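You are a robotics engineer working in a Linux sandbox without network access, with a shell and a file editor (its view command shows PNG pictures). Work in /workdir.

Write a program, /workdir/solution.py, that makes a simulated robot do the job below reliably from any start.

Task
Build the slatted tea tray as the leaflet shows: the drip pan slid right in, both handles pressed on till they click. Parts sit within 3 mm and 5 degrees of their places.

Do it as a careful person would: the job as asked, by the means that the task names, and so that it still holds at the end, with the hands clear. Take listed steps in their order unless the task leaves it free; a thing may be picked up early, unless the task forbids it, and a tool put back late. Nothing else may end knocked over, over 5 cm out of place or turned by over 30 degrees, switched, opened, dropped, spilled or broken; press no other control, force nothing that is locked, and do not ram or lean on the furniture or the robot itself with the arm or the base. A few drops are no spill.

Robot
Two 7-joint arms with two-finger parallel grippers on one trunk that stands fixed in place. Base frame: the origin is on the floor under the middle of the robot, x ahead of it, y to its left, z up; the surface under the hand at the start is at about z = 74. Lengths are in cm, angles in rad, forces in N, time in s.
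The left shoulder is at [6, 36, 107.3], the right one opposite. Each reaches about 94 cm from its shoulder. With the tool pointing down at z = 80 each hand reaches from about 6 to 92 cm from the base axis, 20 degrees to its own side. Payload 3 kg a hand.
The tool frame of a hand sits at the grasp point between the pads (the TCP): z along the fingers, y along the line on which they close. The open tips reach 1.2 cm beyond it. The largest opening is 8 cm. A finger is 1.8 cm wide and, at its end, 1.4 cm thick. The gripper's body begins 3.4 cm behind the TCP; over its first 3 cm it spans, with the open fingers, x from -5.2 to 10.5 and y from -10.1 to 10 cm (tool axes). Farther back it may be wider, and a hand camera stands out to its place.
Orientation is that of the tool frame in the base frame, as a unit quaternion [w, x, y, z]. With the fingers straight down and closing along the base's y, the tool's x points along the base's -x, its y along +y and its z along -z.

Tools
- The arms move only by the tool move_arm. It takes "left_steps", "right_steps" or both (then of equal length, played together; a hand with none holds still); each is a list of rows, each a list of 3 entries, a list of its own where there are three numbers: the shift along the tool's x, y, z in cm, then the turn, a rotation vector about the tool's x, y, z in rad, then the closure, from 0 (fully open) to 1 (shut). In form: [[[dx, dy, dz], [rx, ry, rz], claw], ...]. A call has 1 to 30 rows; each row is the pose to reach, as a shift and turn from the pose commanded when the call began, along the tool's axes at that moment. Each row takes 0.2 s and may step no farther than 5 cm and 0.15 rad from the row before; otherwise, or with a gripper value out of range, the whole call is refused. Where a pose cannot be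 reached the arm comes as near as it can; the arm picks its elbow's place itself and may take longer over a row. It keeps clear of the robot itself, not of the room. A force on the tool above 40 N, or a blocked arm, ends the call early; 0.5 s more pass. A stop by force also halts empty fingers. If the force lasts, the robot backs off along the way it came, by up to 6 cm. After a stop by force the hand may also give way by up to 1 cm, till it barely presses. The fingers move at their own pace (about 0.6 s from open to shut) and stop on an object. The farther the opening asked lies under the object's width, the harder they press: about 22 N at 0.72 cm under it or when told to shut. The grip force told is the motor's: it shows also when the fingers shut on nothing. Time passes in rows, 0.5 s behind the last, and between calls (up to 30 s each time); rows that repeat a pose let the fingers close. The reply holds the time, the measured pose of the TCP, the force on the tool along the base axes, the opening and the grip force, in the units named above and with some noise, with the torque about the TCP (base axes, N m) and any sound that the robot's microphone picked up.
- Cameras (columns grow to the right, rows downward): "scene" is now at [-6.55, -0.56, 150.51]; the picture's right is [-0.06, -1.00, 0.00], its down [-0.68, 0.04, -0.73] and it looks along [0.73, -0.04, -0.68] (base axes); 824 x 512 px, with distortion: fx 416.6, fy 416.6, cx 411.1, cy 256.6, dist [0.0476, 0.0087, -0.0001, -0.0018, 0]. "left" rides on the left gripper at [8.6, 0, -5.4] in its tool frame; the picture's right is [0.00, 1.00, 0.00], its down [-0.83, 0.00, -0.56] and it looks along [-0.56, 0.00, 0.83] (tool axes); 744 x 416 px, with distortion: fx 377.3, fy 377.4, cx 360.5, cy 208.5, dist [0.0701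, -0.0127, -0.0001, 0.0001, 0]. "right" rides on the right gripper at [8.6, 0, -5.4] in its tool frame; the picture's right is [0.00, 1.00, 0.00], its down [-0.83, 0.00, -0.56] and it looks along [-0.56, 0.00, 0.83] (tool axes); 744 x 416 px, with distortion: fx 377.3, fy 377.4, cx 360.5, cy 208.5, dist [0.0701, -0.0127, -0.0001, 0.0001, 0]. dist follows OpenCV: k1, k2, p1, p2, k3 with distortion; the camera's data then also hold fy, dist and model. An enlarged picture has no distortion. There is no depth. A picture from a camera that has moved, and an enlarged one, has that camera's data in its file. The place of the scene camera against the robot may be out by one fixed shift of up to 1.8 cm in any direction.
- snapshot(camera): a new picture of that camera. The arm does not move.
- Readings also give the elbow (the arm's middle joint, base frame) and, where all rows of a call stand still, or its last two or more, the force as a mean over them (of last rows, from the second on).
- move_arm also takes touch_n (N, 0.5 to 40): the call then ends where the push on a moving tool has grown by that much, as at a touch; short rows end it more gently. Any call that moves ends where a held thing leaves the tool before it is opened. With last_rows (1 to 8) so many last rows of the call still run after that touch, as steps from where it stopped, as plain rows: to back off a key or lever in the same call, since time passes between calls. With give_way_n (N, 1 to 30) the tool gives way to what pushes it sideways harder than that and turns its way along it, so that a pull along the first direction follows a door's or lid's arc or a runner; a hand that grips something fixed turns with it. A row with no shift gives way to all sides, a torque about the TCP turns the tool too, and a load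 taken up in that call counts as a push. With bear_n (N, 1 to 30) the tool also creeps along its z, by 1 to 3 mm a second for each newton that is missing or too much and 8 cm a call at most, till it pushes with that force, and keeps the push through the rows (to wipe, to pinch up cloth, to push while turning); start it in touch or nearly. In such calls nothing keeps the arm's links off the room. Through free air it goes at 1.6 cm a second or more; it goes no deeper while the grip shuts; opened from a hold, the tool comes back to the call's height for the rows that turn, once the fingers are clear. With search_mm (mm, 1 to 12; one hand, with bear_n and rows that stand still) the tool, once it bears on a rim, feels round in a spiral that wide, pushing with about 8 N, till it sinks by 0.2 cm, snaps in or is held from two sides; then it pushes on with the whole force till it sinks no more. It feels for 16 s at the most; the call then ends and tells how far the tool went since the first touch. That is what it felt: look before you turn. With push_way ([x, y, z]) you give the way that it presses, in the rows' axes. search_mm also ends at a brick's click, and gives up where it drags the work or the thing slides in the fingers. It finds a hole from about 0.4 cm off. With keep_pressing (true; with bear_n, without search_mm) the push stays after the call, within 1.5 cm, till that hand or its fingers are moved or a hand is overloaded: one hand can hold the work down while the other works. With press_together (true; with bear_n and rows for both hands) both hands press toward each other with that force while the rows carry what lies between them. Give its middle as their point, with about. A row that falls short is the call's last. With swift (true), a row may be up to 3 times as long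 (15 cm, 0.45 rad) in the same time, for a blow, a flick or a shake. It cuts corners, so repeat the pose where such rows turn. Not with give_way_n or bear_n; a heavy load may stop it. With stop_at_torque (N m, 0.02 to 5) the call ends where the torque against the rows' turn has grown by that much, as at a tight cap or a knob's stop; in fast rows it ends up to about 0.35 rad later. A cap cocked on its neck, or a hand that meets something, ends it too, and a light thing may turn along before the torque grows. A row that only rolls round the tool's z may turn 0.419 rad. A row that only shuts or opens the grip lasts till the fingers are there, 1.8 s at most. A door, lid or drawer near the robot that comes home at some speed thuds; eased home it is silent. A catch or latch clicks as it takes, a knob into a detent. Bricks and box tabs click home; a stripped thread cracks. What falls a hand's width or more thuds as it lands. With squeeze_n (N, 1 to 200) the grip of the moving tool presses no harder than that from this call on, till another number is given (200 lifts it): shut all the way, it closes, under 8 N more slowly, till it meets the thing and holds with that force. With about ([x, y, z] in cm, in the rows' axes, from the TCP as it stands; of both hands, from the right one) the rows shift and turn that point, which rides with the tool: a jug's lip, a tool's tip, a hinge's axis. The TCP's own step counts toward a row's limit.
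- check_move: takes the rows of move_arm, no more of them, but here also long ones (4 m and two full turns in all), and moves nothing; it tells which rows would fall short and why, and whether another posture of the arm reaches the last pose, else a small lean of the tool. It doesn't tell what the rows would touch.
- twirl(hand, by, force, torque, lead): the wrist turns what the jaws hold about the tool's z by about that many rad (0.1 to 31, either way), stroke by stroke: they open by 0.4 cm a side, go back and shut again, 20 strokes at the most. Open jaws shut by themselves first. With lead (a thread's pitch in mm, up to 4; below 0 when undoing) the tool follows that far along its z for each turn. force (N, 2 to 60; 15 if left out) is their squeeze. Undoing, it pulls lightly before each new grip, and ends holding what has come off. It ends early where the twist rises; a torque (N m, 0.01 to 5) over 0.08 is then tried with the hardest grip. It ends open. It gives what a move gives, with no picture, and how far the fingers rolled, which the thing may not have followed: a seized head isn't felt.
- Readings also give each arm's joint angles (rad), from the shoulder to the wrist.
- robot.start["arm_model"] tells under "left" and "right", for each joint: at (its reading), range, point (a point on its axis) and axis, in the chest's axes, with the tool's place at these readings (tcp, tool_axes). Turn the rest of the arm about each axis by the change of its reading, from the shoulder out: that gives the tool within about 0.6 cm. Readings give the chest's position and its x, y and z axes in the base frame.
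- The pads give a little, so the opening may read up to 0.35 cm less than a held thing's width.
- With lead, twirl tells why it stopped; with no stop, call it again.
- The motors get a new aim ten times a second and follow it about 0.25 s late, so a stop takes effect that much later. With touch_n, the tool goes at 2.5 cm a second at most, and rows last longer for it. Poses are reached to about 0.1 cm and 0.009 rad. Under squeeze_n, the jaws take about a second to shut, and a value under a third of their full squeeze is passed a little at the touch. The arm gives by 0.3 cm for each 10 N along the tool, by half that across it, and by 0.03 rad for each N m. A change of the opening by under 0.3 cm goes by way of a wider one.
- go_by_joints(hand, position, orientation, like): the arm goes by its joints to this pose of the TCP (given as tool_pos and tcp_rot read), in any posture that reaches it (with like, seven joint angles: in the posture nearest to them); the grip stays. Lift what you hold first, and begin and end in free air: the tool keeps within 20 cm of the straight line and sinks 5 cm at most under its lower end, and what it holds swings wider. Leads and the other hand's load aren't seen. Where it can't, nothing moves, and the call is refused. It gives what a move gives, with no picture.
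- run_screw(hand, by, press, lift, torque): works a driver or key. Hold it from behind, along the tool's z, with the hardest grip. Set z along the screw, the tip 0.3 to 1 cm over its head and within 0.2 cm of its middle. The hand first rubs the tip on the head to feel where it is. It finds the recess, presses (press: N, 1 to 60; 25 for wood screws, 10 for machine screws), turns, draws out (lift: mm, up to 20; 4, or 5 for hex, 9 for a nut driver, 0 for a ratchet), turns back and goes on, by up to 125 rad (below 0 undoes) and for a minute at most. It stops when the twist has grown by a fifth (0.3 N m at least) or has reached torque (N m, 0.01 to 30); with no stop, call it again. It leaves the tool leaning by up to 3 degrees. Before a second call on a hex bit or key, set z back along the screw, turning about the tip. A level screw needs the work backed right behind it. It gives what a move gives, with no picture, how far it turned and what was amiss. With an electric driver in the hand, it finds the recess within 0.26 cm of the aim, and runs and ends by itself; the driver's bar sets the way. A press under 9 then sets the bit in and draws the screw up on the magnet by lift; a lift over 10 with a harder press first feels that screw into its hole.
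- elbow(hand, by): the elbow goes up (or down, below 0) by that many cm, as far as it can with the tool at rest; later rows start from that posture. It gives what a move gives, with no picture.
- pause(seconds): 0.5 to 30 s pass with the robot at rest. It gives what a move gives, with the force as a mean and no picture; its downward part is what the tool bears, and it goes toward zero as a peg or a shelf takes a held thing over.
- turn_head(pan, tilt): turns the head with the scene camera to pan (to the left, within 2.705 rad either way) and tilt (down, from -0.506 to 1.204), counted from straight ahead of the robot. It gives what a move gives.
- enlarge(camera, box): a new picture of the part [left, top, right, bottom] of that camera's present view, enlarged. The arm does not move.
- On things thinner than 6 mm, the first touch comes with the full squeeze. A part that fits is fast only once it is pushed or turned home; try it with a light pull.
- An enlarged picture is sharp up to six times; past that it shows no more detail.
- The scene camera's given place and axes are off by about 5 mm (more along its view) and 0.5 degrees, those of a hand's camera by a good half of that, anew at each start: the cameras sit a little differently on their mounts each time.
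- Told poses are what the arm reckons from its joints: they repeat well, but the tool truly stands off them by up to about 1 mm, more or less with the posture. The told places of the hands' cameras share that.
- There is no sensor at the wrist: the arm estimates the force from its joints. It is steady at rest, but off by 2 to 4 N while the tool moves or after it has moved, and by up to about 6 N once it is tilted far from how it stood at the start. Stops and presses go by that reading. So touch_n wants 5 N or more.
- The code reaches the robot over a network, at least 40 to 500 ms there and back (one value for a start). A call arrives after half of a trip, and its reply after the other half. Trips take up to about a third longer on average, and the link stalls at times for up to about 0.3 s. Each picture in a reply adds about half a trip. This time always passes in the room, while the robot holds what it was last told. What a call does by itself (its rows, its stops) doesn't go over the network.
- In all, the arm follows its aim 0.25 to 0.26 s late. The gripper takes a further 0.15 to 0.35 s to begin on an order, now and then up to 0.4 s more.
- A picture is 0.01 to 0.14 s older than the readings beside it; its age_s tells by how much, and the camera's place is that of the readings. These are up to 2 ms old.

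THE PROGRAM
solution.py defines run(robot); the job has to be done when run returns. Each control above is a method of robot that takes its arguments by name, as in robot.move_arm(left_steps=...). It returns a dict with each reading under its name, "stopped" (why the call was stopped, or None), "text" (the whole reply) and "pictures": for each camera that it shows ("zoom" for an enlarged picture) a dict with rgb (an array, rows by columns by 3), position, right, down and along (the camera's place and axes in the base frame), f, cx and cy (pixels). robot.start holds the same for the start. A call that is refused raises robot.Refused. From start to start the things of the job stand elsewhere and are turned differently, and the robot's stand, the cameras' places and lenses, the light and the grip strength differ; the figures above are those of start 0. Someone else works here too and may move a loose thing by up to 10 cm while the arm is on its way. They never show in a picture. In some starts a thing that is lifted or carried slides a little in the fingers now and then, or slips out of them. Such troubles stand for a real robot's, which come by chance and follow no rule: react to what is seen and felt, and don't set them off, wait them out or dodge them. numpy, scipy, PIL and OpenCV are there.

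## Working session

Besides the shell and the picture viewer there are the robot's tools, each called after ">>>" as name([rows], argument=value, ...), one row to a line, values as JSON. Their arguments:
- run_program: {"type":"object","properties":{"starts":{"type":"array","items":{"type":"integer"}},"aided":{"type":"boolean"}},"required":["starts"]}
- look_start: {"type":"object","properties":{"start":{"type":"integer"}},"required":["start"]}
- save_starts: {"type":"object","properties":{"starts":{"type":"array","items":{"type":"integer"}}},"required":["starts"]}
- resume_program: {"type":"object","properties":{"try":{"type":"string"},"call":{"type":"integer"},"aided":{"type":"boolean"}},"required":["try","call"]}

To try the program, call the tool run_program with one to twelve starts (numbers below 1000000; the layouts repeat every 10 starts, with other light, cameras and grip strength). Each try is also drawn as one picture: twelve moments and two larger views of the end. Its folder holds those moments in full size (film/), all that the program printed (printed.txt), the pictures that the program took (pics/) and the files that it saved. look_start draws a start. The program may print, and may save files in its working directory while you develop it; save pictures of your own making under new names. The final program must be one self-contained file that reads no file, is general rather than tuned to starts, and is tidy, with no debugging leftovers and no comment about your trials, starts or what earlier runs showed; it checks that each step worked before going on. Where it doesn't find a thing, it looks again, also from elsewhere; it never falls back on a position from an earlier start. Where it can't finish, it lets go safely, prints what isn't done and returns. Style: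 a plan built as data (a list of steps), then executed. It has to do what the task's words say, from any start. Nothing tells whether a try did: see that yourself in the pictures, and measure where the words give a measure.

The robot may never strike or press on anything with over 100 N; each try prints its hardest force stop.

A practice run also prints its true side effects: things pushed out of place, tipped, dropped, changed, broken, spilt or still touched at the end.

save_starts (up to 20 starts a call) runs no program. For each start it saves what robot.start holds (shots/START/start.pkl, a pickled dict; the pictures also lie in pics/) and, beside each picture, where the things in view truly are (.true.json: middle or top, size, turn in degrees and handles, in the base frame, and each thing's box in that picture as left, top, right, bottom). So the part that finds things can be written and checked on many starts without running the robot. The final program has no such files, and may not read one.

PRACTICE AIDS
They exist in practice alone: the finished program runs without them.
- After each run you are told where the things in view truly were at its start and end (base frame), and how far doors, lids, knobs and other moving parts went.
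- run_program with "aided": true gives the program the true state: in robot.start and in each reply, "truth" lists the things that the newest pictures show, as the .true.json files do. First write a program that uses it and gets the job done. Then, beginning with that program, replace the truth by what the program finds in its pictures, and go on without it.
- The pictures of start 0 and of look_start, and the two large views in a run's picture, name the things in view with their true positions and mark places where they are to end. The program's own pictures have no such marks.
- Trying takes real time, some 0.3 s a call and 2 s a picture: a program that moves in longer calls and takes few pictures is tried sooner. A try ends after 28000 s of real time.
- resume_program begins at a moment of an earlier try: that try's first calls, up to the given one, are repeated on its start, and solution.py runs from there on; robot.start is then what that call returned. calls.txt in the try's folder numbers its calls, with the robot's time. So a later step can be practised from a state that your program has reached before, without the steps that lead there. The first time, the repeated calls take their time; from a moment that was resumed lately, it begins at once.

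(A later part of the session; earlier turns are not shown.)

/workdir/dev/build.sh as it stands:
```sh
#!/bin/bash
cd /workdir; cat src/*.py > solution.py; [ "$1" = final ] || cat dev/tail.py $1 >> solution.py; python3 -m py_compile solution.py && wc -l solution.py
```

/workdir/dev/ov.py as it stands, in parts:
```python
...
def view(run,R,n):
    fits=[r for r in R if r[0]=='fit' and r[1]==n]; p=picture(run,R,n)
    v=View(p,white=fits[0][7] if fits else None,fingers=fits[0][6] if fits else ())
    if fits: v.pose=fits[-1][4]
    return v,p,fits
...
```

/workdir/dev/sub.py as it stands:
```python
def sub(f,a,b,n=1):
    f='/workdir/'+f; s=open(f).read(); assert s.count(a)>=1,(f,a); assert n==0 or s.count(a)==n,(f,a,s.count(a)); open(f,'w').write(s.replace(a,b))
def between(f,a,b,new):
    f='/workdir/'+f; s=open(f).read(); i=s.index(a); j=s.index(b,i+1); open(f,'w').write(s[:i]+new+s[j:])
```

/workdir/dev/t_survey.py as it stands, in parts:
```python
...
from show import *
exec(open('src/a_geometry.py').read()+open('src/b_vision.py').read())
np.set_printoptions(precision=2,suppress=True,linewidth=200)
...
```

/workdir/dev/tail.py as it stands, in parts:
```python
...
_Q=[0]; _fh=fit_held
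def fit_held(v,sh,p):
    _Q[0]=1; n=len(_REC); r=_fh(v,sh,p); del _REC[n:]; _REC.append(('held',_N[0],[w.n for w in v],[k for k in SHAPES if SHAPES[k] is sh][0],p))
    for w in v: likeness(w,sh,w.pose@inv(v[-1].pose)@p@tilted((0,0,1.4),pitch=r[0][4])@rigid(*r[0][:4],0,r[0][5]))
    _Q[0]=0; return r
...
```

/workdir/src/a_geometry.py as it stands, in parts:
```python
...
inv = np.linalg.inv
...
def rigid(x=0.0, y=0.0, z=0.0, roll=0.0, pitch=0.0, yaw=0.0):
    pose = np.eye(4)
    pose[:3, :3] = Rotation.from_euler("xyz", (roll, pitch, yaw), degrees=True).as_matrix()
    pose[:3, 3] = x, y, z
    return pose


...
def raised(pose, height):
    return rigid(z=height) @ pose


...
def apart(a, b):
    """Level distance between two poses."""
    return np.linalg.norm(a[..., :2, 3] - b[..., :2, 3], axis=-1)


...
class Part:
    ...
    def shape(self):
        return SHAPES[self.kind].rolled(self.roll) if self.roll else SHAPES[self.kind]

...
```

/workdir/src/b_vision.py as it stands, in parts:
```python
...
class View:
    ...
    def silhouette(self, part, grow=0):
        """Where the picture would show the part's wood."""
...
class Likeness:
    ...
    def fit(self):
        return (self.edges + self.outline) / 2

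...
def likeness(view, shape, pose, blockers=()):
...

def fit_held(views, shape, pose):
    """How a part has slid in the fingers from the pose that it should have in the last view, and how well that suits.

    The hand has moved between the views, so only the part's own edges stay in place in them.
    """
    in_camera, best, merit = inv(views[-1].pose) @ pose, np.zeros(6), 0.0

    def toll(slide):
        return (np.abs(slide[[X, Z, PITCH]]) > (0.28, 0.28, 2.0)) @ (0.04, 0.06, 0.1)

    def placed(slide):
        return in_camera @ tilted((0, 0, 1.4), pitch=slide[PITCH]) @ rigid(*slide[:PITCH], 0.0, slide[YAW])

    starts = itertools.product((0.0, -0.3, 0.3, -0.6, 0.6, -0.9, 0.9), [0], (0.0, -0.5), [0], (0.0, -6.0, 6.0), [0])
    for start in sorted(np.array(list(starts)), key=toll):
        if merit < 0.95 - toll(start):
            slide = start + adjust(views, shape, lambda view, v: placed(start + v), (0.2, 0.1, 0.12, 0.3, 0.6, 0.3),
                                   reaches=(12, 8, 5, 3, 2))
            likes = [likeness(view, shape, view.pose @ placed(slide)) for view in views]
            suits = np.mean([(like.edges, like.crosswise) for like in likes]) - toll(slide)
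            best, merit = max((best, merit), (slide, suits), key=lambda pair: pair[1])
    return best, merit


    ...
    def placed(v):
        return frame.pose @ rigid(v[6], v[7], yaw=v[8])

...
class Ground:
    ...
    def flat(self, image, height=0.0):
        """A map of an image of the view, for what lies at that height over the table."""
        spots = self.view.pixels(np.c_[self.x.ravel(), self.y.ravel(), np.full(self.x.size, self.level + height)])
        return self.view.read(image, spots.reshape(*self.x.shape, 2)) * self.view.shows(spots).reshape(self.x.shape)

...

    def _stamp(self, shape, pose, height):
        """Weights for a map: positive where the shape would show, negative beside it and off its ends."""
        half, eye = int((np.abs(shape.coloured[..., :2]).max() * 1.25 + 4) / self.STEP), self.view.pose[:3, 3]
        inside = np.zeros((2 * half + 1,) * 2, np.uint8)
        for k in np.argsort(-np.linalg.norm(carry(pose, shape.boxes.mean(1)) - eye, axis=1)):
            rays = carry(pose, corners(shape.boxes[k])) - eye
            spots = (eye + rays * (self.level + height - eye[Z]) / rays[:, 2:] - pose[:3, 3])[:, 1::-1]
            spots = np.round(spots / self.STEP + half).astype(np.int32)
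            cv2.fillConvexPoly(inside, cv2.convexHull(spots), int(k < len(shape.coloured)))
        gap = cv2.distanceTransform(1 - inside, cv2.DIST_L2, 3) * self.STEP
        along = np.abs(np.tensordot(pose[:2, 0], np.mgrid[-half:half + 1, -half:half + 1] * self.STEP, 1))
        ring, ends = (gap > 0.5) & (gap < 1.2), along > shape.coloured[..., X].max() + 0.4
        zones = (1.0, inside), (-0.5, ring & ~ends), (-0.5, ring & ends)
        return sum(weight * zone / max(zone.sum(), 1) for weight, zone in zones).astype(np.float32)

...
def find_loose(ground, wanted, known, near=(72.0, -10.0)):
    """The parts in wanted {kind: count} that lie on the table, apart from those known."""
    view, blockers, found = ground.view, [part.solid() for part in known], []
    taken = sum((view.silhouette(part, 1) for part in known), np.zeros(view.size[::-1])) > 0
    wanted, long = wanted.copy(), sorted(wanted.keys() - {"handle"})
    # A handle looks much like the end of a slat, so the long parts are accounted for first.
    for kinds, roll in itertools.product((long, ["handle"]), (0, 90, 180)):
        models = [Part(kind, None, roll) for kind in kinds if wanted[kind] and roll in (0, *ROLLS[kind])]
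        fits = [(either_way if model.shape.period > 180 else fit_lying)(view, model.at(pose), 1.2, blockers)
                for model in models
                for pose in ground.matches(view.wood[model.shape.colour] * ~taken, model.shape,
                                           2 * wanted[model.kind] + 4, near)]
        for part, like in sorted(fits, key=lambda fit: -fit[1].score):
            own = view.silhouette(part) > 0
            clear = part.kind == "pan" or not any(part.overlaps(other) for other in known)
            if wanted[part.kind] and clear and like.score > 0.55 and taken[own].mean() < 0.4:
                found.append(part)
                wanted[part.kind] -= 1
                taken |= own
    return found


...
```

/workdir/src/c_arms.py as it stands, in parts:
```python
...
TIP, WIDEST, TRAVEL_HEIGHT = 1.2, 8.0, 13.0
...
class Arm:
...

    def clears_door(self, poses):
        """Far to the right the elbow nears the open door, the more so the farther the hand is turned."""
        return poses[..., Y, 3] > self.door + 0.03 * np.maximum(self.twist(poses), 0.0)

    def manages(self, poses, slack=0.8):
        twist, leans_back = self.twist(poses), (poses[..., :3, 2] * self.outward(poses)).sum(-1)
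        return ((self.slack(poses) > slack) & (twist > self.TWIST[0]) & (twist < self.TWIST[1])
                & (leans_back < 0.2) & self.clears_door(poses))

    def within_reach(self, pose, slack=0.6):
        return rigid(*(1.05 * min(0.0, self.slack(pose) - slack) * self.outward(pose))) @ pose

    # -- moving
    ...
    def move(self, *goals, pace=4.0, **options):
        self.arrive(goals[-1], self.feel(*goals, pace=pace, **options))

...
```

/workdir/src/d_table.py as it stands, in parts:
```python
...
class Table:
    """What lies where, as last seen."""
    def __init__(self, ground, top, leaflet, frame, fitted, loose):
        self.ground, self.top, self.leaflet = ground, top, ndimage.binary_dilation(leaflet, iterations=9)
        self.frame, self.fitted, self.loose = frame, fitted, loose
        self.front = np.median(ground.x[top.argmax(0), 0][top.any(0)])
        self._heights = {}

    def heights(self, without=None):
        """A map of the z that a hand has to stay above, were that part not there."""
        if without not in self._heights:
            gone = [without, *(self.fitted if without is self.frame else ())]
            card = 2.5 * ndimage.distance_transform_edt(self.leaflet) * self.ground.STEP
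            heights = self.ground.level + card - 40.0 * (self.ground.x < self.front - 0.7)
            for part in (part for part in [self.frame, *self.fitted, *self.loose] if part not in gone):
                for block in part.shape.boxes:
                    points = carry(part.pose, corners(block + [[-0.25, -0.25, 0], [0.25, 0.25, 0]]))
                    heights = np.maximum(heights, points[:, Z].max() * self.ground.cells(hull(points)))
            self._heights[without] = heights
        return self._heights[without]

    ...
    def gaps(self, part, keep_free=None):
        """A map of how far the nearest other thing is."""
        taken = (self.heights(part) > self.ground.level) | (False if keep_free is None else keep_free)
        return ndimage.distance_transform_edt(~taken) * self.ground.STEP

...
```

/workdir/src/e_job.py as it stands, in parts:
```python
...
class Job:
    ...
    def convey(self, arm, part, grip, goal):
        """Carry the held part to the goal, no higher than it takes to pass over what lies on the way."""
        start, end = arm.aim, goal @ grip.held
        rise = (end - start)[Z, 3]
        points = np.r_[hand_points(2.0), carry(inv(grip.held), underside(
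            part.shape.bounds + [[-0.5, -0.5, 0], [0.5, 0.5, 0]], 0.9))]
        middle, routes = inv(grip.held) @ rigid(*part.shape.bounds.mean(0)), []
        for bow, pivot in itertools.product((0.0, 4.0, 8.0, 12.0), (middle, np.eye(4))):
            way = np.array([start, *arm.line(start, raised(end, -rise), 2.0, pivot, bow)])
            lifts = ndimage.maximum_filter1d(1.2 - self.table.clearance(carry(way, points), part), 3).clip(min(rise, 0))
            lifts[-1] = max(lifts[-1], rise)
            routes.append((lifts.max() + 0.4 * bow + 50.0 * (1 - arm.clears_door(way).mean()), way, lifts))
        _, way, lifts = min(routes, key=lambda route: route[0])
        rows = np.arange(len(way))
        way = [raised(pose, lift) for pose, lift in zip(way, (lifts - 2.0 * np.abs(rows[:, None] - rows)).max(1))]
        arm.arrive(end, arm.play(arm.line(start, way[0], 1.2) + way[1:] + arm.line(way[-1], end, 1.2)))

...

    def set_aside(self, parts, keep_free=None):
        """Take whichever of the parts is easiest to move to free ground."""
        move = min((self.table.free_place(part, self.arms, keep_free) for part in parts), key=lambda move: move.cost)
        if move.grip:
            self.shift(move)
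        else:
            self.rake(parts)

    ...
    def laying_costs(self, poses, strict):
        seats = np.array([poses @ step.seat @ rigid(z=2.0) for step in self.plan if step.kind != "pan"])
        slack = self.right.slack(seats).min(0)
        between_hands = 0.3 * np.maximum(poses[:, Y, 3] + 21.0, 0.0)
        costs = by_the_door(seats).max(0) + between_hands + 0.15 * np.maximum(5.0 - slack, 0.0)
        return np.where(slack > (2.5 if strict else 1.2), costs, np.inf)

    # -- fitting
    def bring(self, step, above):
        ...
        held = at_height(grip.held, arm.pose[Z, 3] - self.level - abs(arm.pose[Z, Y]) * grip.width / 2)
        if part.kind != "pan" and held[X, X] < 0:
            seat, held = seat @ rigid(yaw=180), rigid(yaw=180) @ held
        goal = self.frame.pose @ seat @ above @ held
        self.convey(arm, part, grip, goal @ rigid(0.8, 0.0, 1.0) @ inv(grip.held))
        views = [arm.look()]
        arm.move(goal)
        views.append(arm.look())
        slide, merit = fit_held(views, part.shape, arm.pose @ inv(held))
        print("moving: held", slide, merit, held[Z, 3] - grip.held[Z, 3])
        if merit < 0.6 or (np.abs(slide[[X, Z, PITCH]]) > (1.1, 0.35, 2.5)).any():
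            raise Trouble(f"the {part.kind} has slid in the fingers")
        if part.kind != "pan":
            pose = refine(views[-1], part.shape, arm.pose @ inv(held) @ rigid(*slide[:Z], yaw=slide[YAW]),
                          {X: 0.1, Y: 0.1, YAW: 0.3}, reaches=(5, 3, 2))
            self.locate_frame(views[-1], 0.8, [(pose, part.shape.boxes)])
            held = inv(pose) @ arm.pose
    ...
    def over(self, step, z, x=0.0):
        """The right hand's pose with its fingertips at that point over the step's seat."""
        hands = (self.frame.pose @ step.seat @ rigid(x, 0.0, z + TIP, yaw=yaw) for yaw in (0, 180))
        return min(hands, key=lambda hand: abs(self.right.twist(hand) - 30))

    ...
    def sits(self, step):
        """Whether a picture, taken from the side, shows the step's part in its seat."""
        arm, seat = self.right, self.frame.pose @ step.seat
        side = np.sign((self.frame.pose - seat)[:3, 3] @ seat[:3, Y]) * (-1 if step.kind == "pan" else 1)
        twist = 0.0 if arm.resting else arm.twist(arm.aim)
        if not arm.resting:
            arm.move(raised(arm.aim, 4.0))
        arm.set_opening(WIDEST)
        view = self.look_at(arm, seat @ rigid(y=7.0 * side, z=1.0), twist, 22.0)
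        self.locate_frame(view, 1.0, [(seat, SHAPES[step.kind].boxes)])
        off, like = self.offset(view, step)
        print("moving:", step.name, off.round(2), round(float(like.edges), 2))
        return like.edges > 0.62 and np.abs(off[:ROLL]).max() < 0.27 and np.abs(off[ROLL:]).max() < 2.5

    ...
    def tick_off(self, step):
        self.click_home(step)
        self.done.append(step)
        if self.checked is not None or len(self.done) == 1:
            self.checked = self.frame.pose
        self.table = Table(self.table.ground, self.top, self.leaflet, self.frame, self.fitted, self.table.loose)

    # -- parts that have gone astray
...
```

View /workdir/pics/a.png

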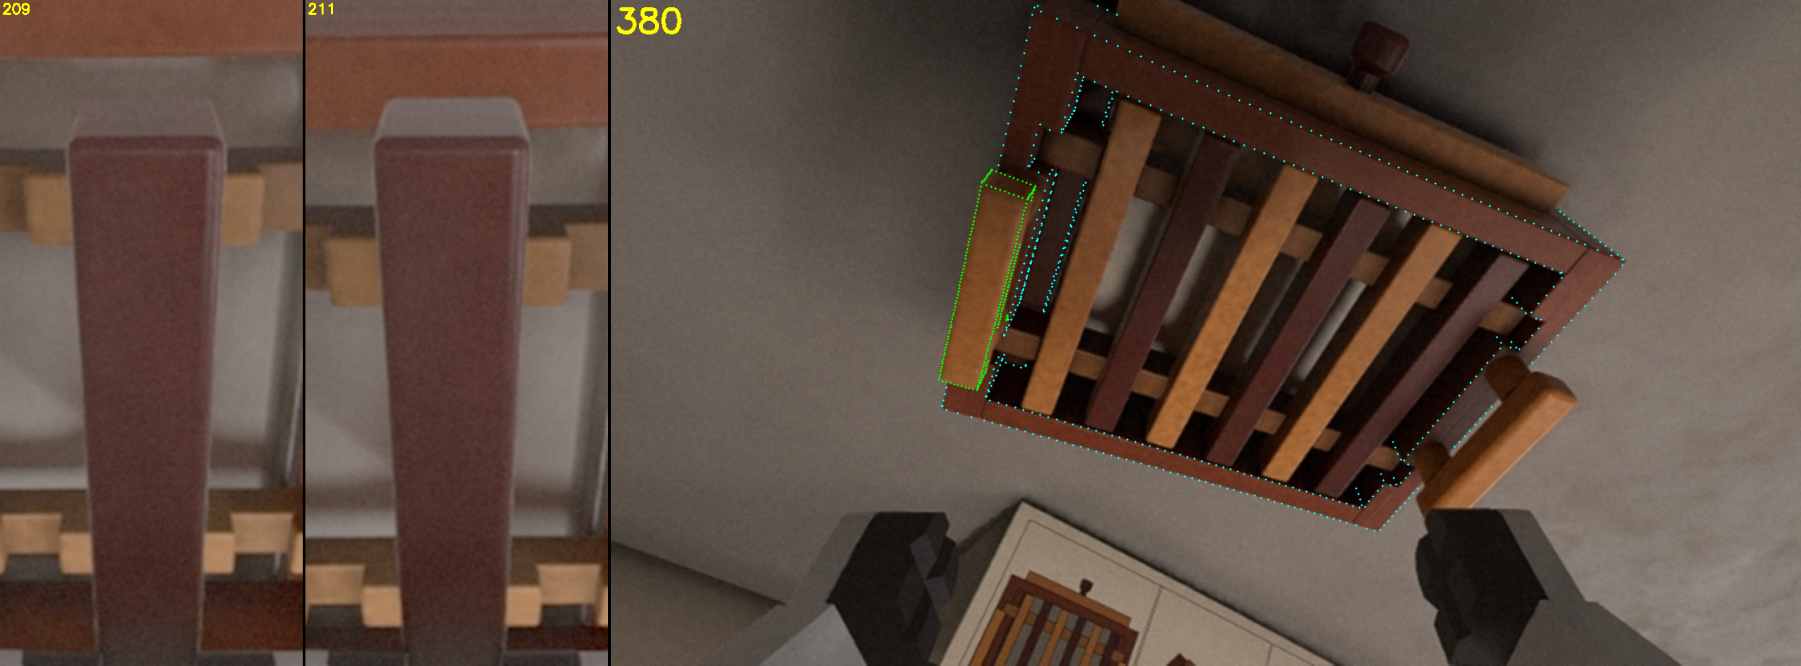

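```bash
cd /workdir && python3 - <<'E'
import sys; sys.path.insert(0,'dev')
from sub import *
f='src/b_vision.py'
sub(f,"def fit_held(views, shape, pose):","def fit_held(views, shape, pose, depth):")
sub(f,"""    The hand has moved between the views, so only the part's own edges stay in place in them.
""","""    The hand has moved between the views, so only the part's own edges stay in place in them.
    depth: how far the part could sink and still be held.
""")
sub(f,"""    starts = itertools.product((0.0, -0.3, 0.3, -0.6, 0.6, -0.9, 0.9), [0], (0.0, -0.5), [0], (0.0, -6.0, 6.0), [0])
    for start in sorted(np.array(list(starts)), key=toll):
""","""    starts = [np.array([x, 0.0, -z, 0.0, pitch, 0.0]) for x in (0.0, -0.3, 0.3, -0.6, 0.6, -0.9, 0.9)
              for z in np.arange(0.0, depth, 0.5) for pitch in (0.0, -6.0, 6.0)]
    for start in sorted(starts, key=toll):
""")
sub(f,"""            likes = [likeness(view, shape, view.pose @ placed(slide)) for view in views]
""","""            slide[Z] = max(slide[Z], -depth)
            likes = [likeness(view, shape, view.pose @ placed(slide)) for view in views]
""")
sub(f,"""        for part, like in sorted(fits, key=lambda fit: -fit[1].score):
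            own =""","""        # A short part also suits a stretch of a longer one, so length counts too.
        for part, like in sorted(fits, key=lambda fit: -fit[1].score - 0.03 * fit[0].shape.bounds[1, X]):
            own =""")
sub(f,"""    def _stamp(self""",'''    def other_wood(self, parts):
        """Where there is wood that the parts do not account for."""
        known = sum(self.view.silhouette(part, 3) for part in parts) > 0
        wood = np.maximum(self.view.wood["pale"], self.view.wood["dark"]) * ~known
        return ndimage.binary_opening(self.flat(wood, 0.8) > 0.6, iterations=2)

    def _stamp(self''')
f='src/c_arms.py'
between(f,"    def clears_door(","    def manages(",'''    def leeway(self, poses):
        """How much farther right the hand could go: there the elbow nears the open door, and the hand the wall."""
        return poses[..., Y, 3] - self.door - 0.03 * np.maximum(self.twist(poses), 0.0)

''')
sub(f,"& self.clears_door(poses))","& (self.leeway(poses) > 0))")
sub(f,"""    def within_reach(self, pose, slack=0.6):
""","""    def within_reach(self, pose, slack=0.6):
        pose = rigid(y=max(0.0, -1.5 - self.leeway(pose))) @ pose
""")
f='src/d_table.py'
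sub(f,"""        self._heights = {}
""","""        self.unknown, self._heights = ground.other_wood([frame, *fitted, *loose]), {}
""")
sub(f,"""(self.heights(part) > self.ground.level) | (False if keep_free is None else keep_free)""","""(self.heights(part) > self.ground.level) | self.unknown | keep_free""")
sub(f,"keep_free=None","keep_free=False",0)
sub(f,"""    def heights(self, without=None):""",'''    def update(self, frame, fitted):
        """Take note of a part that has been fitted since the table was seen."""
        self.frame, self.fitted, self._heights = frame, fitted, {}

    def heights(self, without=None):''')
f='src/e_job.py'
sub(f,"keep_free=None","keep_free=False")
sub(f,"""        self.table = Table(self.table.ground, self.top, self.leaflet, self.frame, self.fitted, self.table.loose)
""","""        self.table.update(self.frame, self.fitted)
""")
sub(f," + 50.0 * (1 - arm.clears_door(way).mean())","")
sub(f,"""        return np.where(slack > (2.5 if strict else 1.2), costs, np.inf)
""","""        leeway = np.maximum(*(self.right.leeway(seats @ rigid(yaw=yaw)) for yaw in (0, 180))).min(0)
        return np.where(np.minimum(slack, leeway - 2.0) > (2.5 if strict else 1.2), costs, np.inf)
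""")
sub(f,"fit_held(views, part.shape, arm.pose @ inv(held))","fit_held(views, part.shape, arm.pose @ inv(held),\n                                part.shape.bounds[1, Z] + TIP - held[Z, 3] - 0.2)")
sub(f,"""        twist = 0.0 if arm.resting else arm.twist(arm.aim)
        if not arm.resting:
            arm.move(raised(arm.aim, 4.0))
""","""        along = arm.aim if apart(arm.aim, seat) < 3.0 and not arm.resting else self.over(step, 0.0)
        twist = arm.twist(along)
        if along is arm.aim:
            arm.move(raised(arm.aim, 4.0))
""")
sub(f,"return like.edges > 0.62 and","return max(like.edges, like.fit) > 0.62 and")
f='dev/tail.py'
sub(f,"def fit_held(v,sh,p):","def fit_held(v,sh,p,d):")
sub(f,"r=_fh(v,sh,p)","r=_fh(v,sh,p,d)")
sub(f,"is sh][0],p))","is sh][0],p,d))")
E
grep -n "clears_door" src/*.py dev/*.py; cat dev/t_plan.py; cat dev/t_survey.py | head -40
```

```text
import sys,time; sys.path.insert(0,'dev')
from t_survey import true_parts,load,sheet
import glob,pickle
for f in sorted(glob.glob('src/*.py')): exec(open(f).read())
np.set_printoptions(precision=1,suppress=True,linewidth=200)
class R: Refused=KeyError
class Dry(Job):
    def survey(s): s.table=Table(s.g,s.top,s.leaflet,s.frame,s.fitted,s.loose)
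    def shift(s,m):
        n=lambda p:numbers(p)[[0,1,5]].round().astype(int).tolist()
        gg=numbers(m.grip.taking)
        s.out.append(f'{m.arm.side[0].upper()}:{m.part.kind[:6]}{n(m.part.pose)}>{n(m.goal)}'+(f'g{gg[[0,1,3,4]].round().astype(int).tolist()}' if m.grip.cost else '')+f'c{m.cost:.1f}')
        s.check(m.arm,m.part,m.grip,m.goal)
        if m.part is s.table.frame: s.frame=Part('frame',m.goal)
        else: m.part.pose=m.goal
        s.survey()
    def check(s,arm,part,grip,goal):
        class A(Arm):
            pose=aim=part.pose@grip.held
            def move(a,*g,**k): a.pose=g[-1]
            def play(a,p,**k): a.pose=p[-1]
            def line(a,*r):
                a.r=r; return Arm.line(a,*r)
        a=A(s.link,arm.side,None); s.convey(a,part,grip,goal)
        pass
    def recheck(s): pass
    def rake(s,p):
        p=p[0]; s.out.append(str(next(s.table.hooks(p,s.arms),None) is not None))
        s.out.append('RAKE'); p.pose=rigid(-4,1,0)@p.pose@rigid(yaw=20); s.survey()
for k in map(int,sys.argv[1:] or range(10)):
    L={t:p for t,p,_ in load(f'004_start{k}')};tr=true_parts(L['truth']);r=R();r.start=pickle.load(open(f'shots/{k}/start.pkl','rb'))
    j=Dry(r,PLAN);v=View(L['table']);j.g=g=Ground(v,74.);j.out=[]
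    f=max([either_way(v,Part('frame',p),2.) for p in guess_frame(g)],key=lambda f:f[1].score)[0];v.pose=rigid(*(tr[0].pose-f.pose)[:3,3])@v.told
    j.top,j.leaflet=g.top_and_leaflet(tr);j.frame=tr[0];j.loose=tr[1:];j.survey();t=time.time()
    try:
      for st in PLAN:
        if st.kind=='pan': j.fetch('pan');j.stand_frame([FRAME_ROOM,PAN_ROOM],j.sliding_costs)
        else: j.stand_frame([FRAME_ROOM,FINGER_ROOM],j.laying_costs)
        p,gs=j.fetch(st.kind);j.out.append(st.kind[0].upper()+('r' if gs[0].cost else ''));j.loose.remove(p);j.done.append(st);j.survey()
    except Trouble as e: j.out.append('TROUBLE '+str(e))
    print(k,round(time.time()-t),'leaf',g.x[j.leaflet].min(),*[s.replace(' ','') for s in j.out])
if len(sys.argv)>1:
    t=j.table;print(numbers(j.frame.pose),[(p.kind,numbers(p.pose)[[0,1,5]]) for p in j.loose if p.kind in('pan','handle','bearer')])
    for g in FRONT_WALL+BACK_WALL: h=j.frame.pose@g.taking;print(j.right.slack(h),j.right.twist(h),t.clearance(carry(h,hand_points(g.opening)),j.frame))
    print(np.isfinite(j.sliding_costs(t.places(1.5,10.),True)).sum())
import sys,time; sys.path.insert(0,'dev')
from show import *
exec(open('src/a_geometry.py').read()+open('src/b_vision.py').read())
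np.set_printoptions(precision=2,suppress=True,linewidth=200)
N={'tea tray frame':'frame','drip pan':'pan','notched bearer':'bearer','tray handle':'handle'}
def true_parts(tr):
    o=[]
    for t in tr:
        k=N.get(t['name'],t['name'])
        if k not in SHAPES: continue
        T=rigid(t['centre'][0],t['centre'][1],t['foot_top_z'][0],yaw=t['yaw']+(90 if 'slat' in k or k=='handle' else 0))
        o.append(Part(k,T@rigid(y=-6.3) if k=='pan' else T))
    return o
def overlay(rgb,view,parts):
    im=np.ascontiguousarray(rgb[:,:,::-1])
    for p in parts:
        for u,v in np.round(Edges(view,p.shape,inv(view.pose)@p.pose,[q.solid() for q in parts if q is not p]).pixels).astype(int): im[v,u]=(0,255,0)
    return im
if __name__=='__main__':
  ims=[]
  for s in range(10):
    L={t:p for t,p,_ in load(f'004_start{s}')};tr=true_parts(L['truth']);t0=time.time()
    v=View(L['table']);g=Ground(v,74.);f,lk=max([either_way(v,Part('frame',p),2.) for p in guess_frame(g)],key=lambda f:f[1].score);t1=time.time()
    F=tr[0].pose
    sh=F[:3,3]-f.pose[:3,3];base=rigid(*sh)@v.told
    F=rigid(*F[:3,3],yaw=heading(F)+wrap(2*(heading(f.pose)-heading(F)))/2)
    x=adjust([v],f.shape,lambda v,x:inv(rigid(*x)@base)@F,[1.5,1,1.5]);v.pose=rigid(*x)@base
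    P=find_loose(g,{'pan':1,'bearer':2,'dark slat':3,'pale slat':3,'handle':2},[Part('frame',F)])
    er=[];sc=[]
    for p in P:
        q=min([q for q in tr if q.kind==p.kind],key=lambda q:apart(q.pose,p.pose));d=wrap(heading(q.pose)-heading(p.pose))
        er.append((apart(q.pose,p.pose),abs(d if p.kind=='pan' else wrap(2*d)/2)));sc.append(likeness(v,p.shape,p.pose).score)
    print(s,'frame',numbers(inv(tr[0].pose)@f.pose)[[0,1,5]],round(lk.score,2),round(likeness(v,f.shape,F).score,2),x+sh,len(P),np.max(er,0),np.round(sc,2),[round(likeness(v,p.shape,p.pose).score,2) for p in P if p.kind=='pan'],round(t1-t0,1),round(time.time()-t1,1))
    im=overlay(L['table']['rgb'],v,P+[Part('frame',F)])
    for tp in g.top_and_leaflet(P+[Part('frame',F)]):
        c=hull(np.c_[g.x[tp],g.y[tp]]);cv2.polylines(im,[v.pixels(np.c_[c,np.full(len(c),74)]).astype(np.int32)],True,(255,255,0))
    ims.append(im[60:430])
  sheet([ims[k] for k in (0,3,5,9)],2,'pics/a.png')
```

```bash
cd /workdir && ls . dev src && wc -l src/*.py && cat dev/build.sh
```

```text
.:
__pycache__
dev
old
pics
runs
shots
solution.py
src
start0

dev:
base0.py
build.sh
col.py
crop.py
fit0.py
lay.py
lay2.py
lg.sh
m1.py
m2.py
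m3.py
ov.py
raw.py
res.py
show.py
sub.py
t2.py
t_cal.py
t_edge.py
t_held.py
t_held2.py
t_hook.py
t_plan.py
t_survey.py
t_turn.py
tail.py
x.pkl
x_drop.py
x_exp.py
x_handles.py
x_inspect.py
x_slat.py
x_wedge.py

src:
a_geometry.py
b_vision.py
c_arms.py
d_table.py
e_job.py
  243 src/a_geometry.py
  471 src/b_vision.py
  194 src/c_arms.py
  239 src/d_table.py
  646 src/e_job.py
 1793 total
#!/bin/bash
cd /workdir; cat src/*.py > solution.py; [ "$1" = final ] || cat dev/tail.py $1 >> solution.py; python3 -m py_compile solution.py && wc -l solution.py
```

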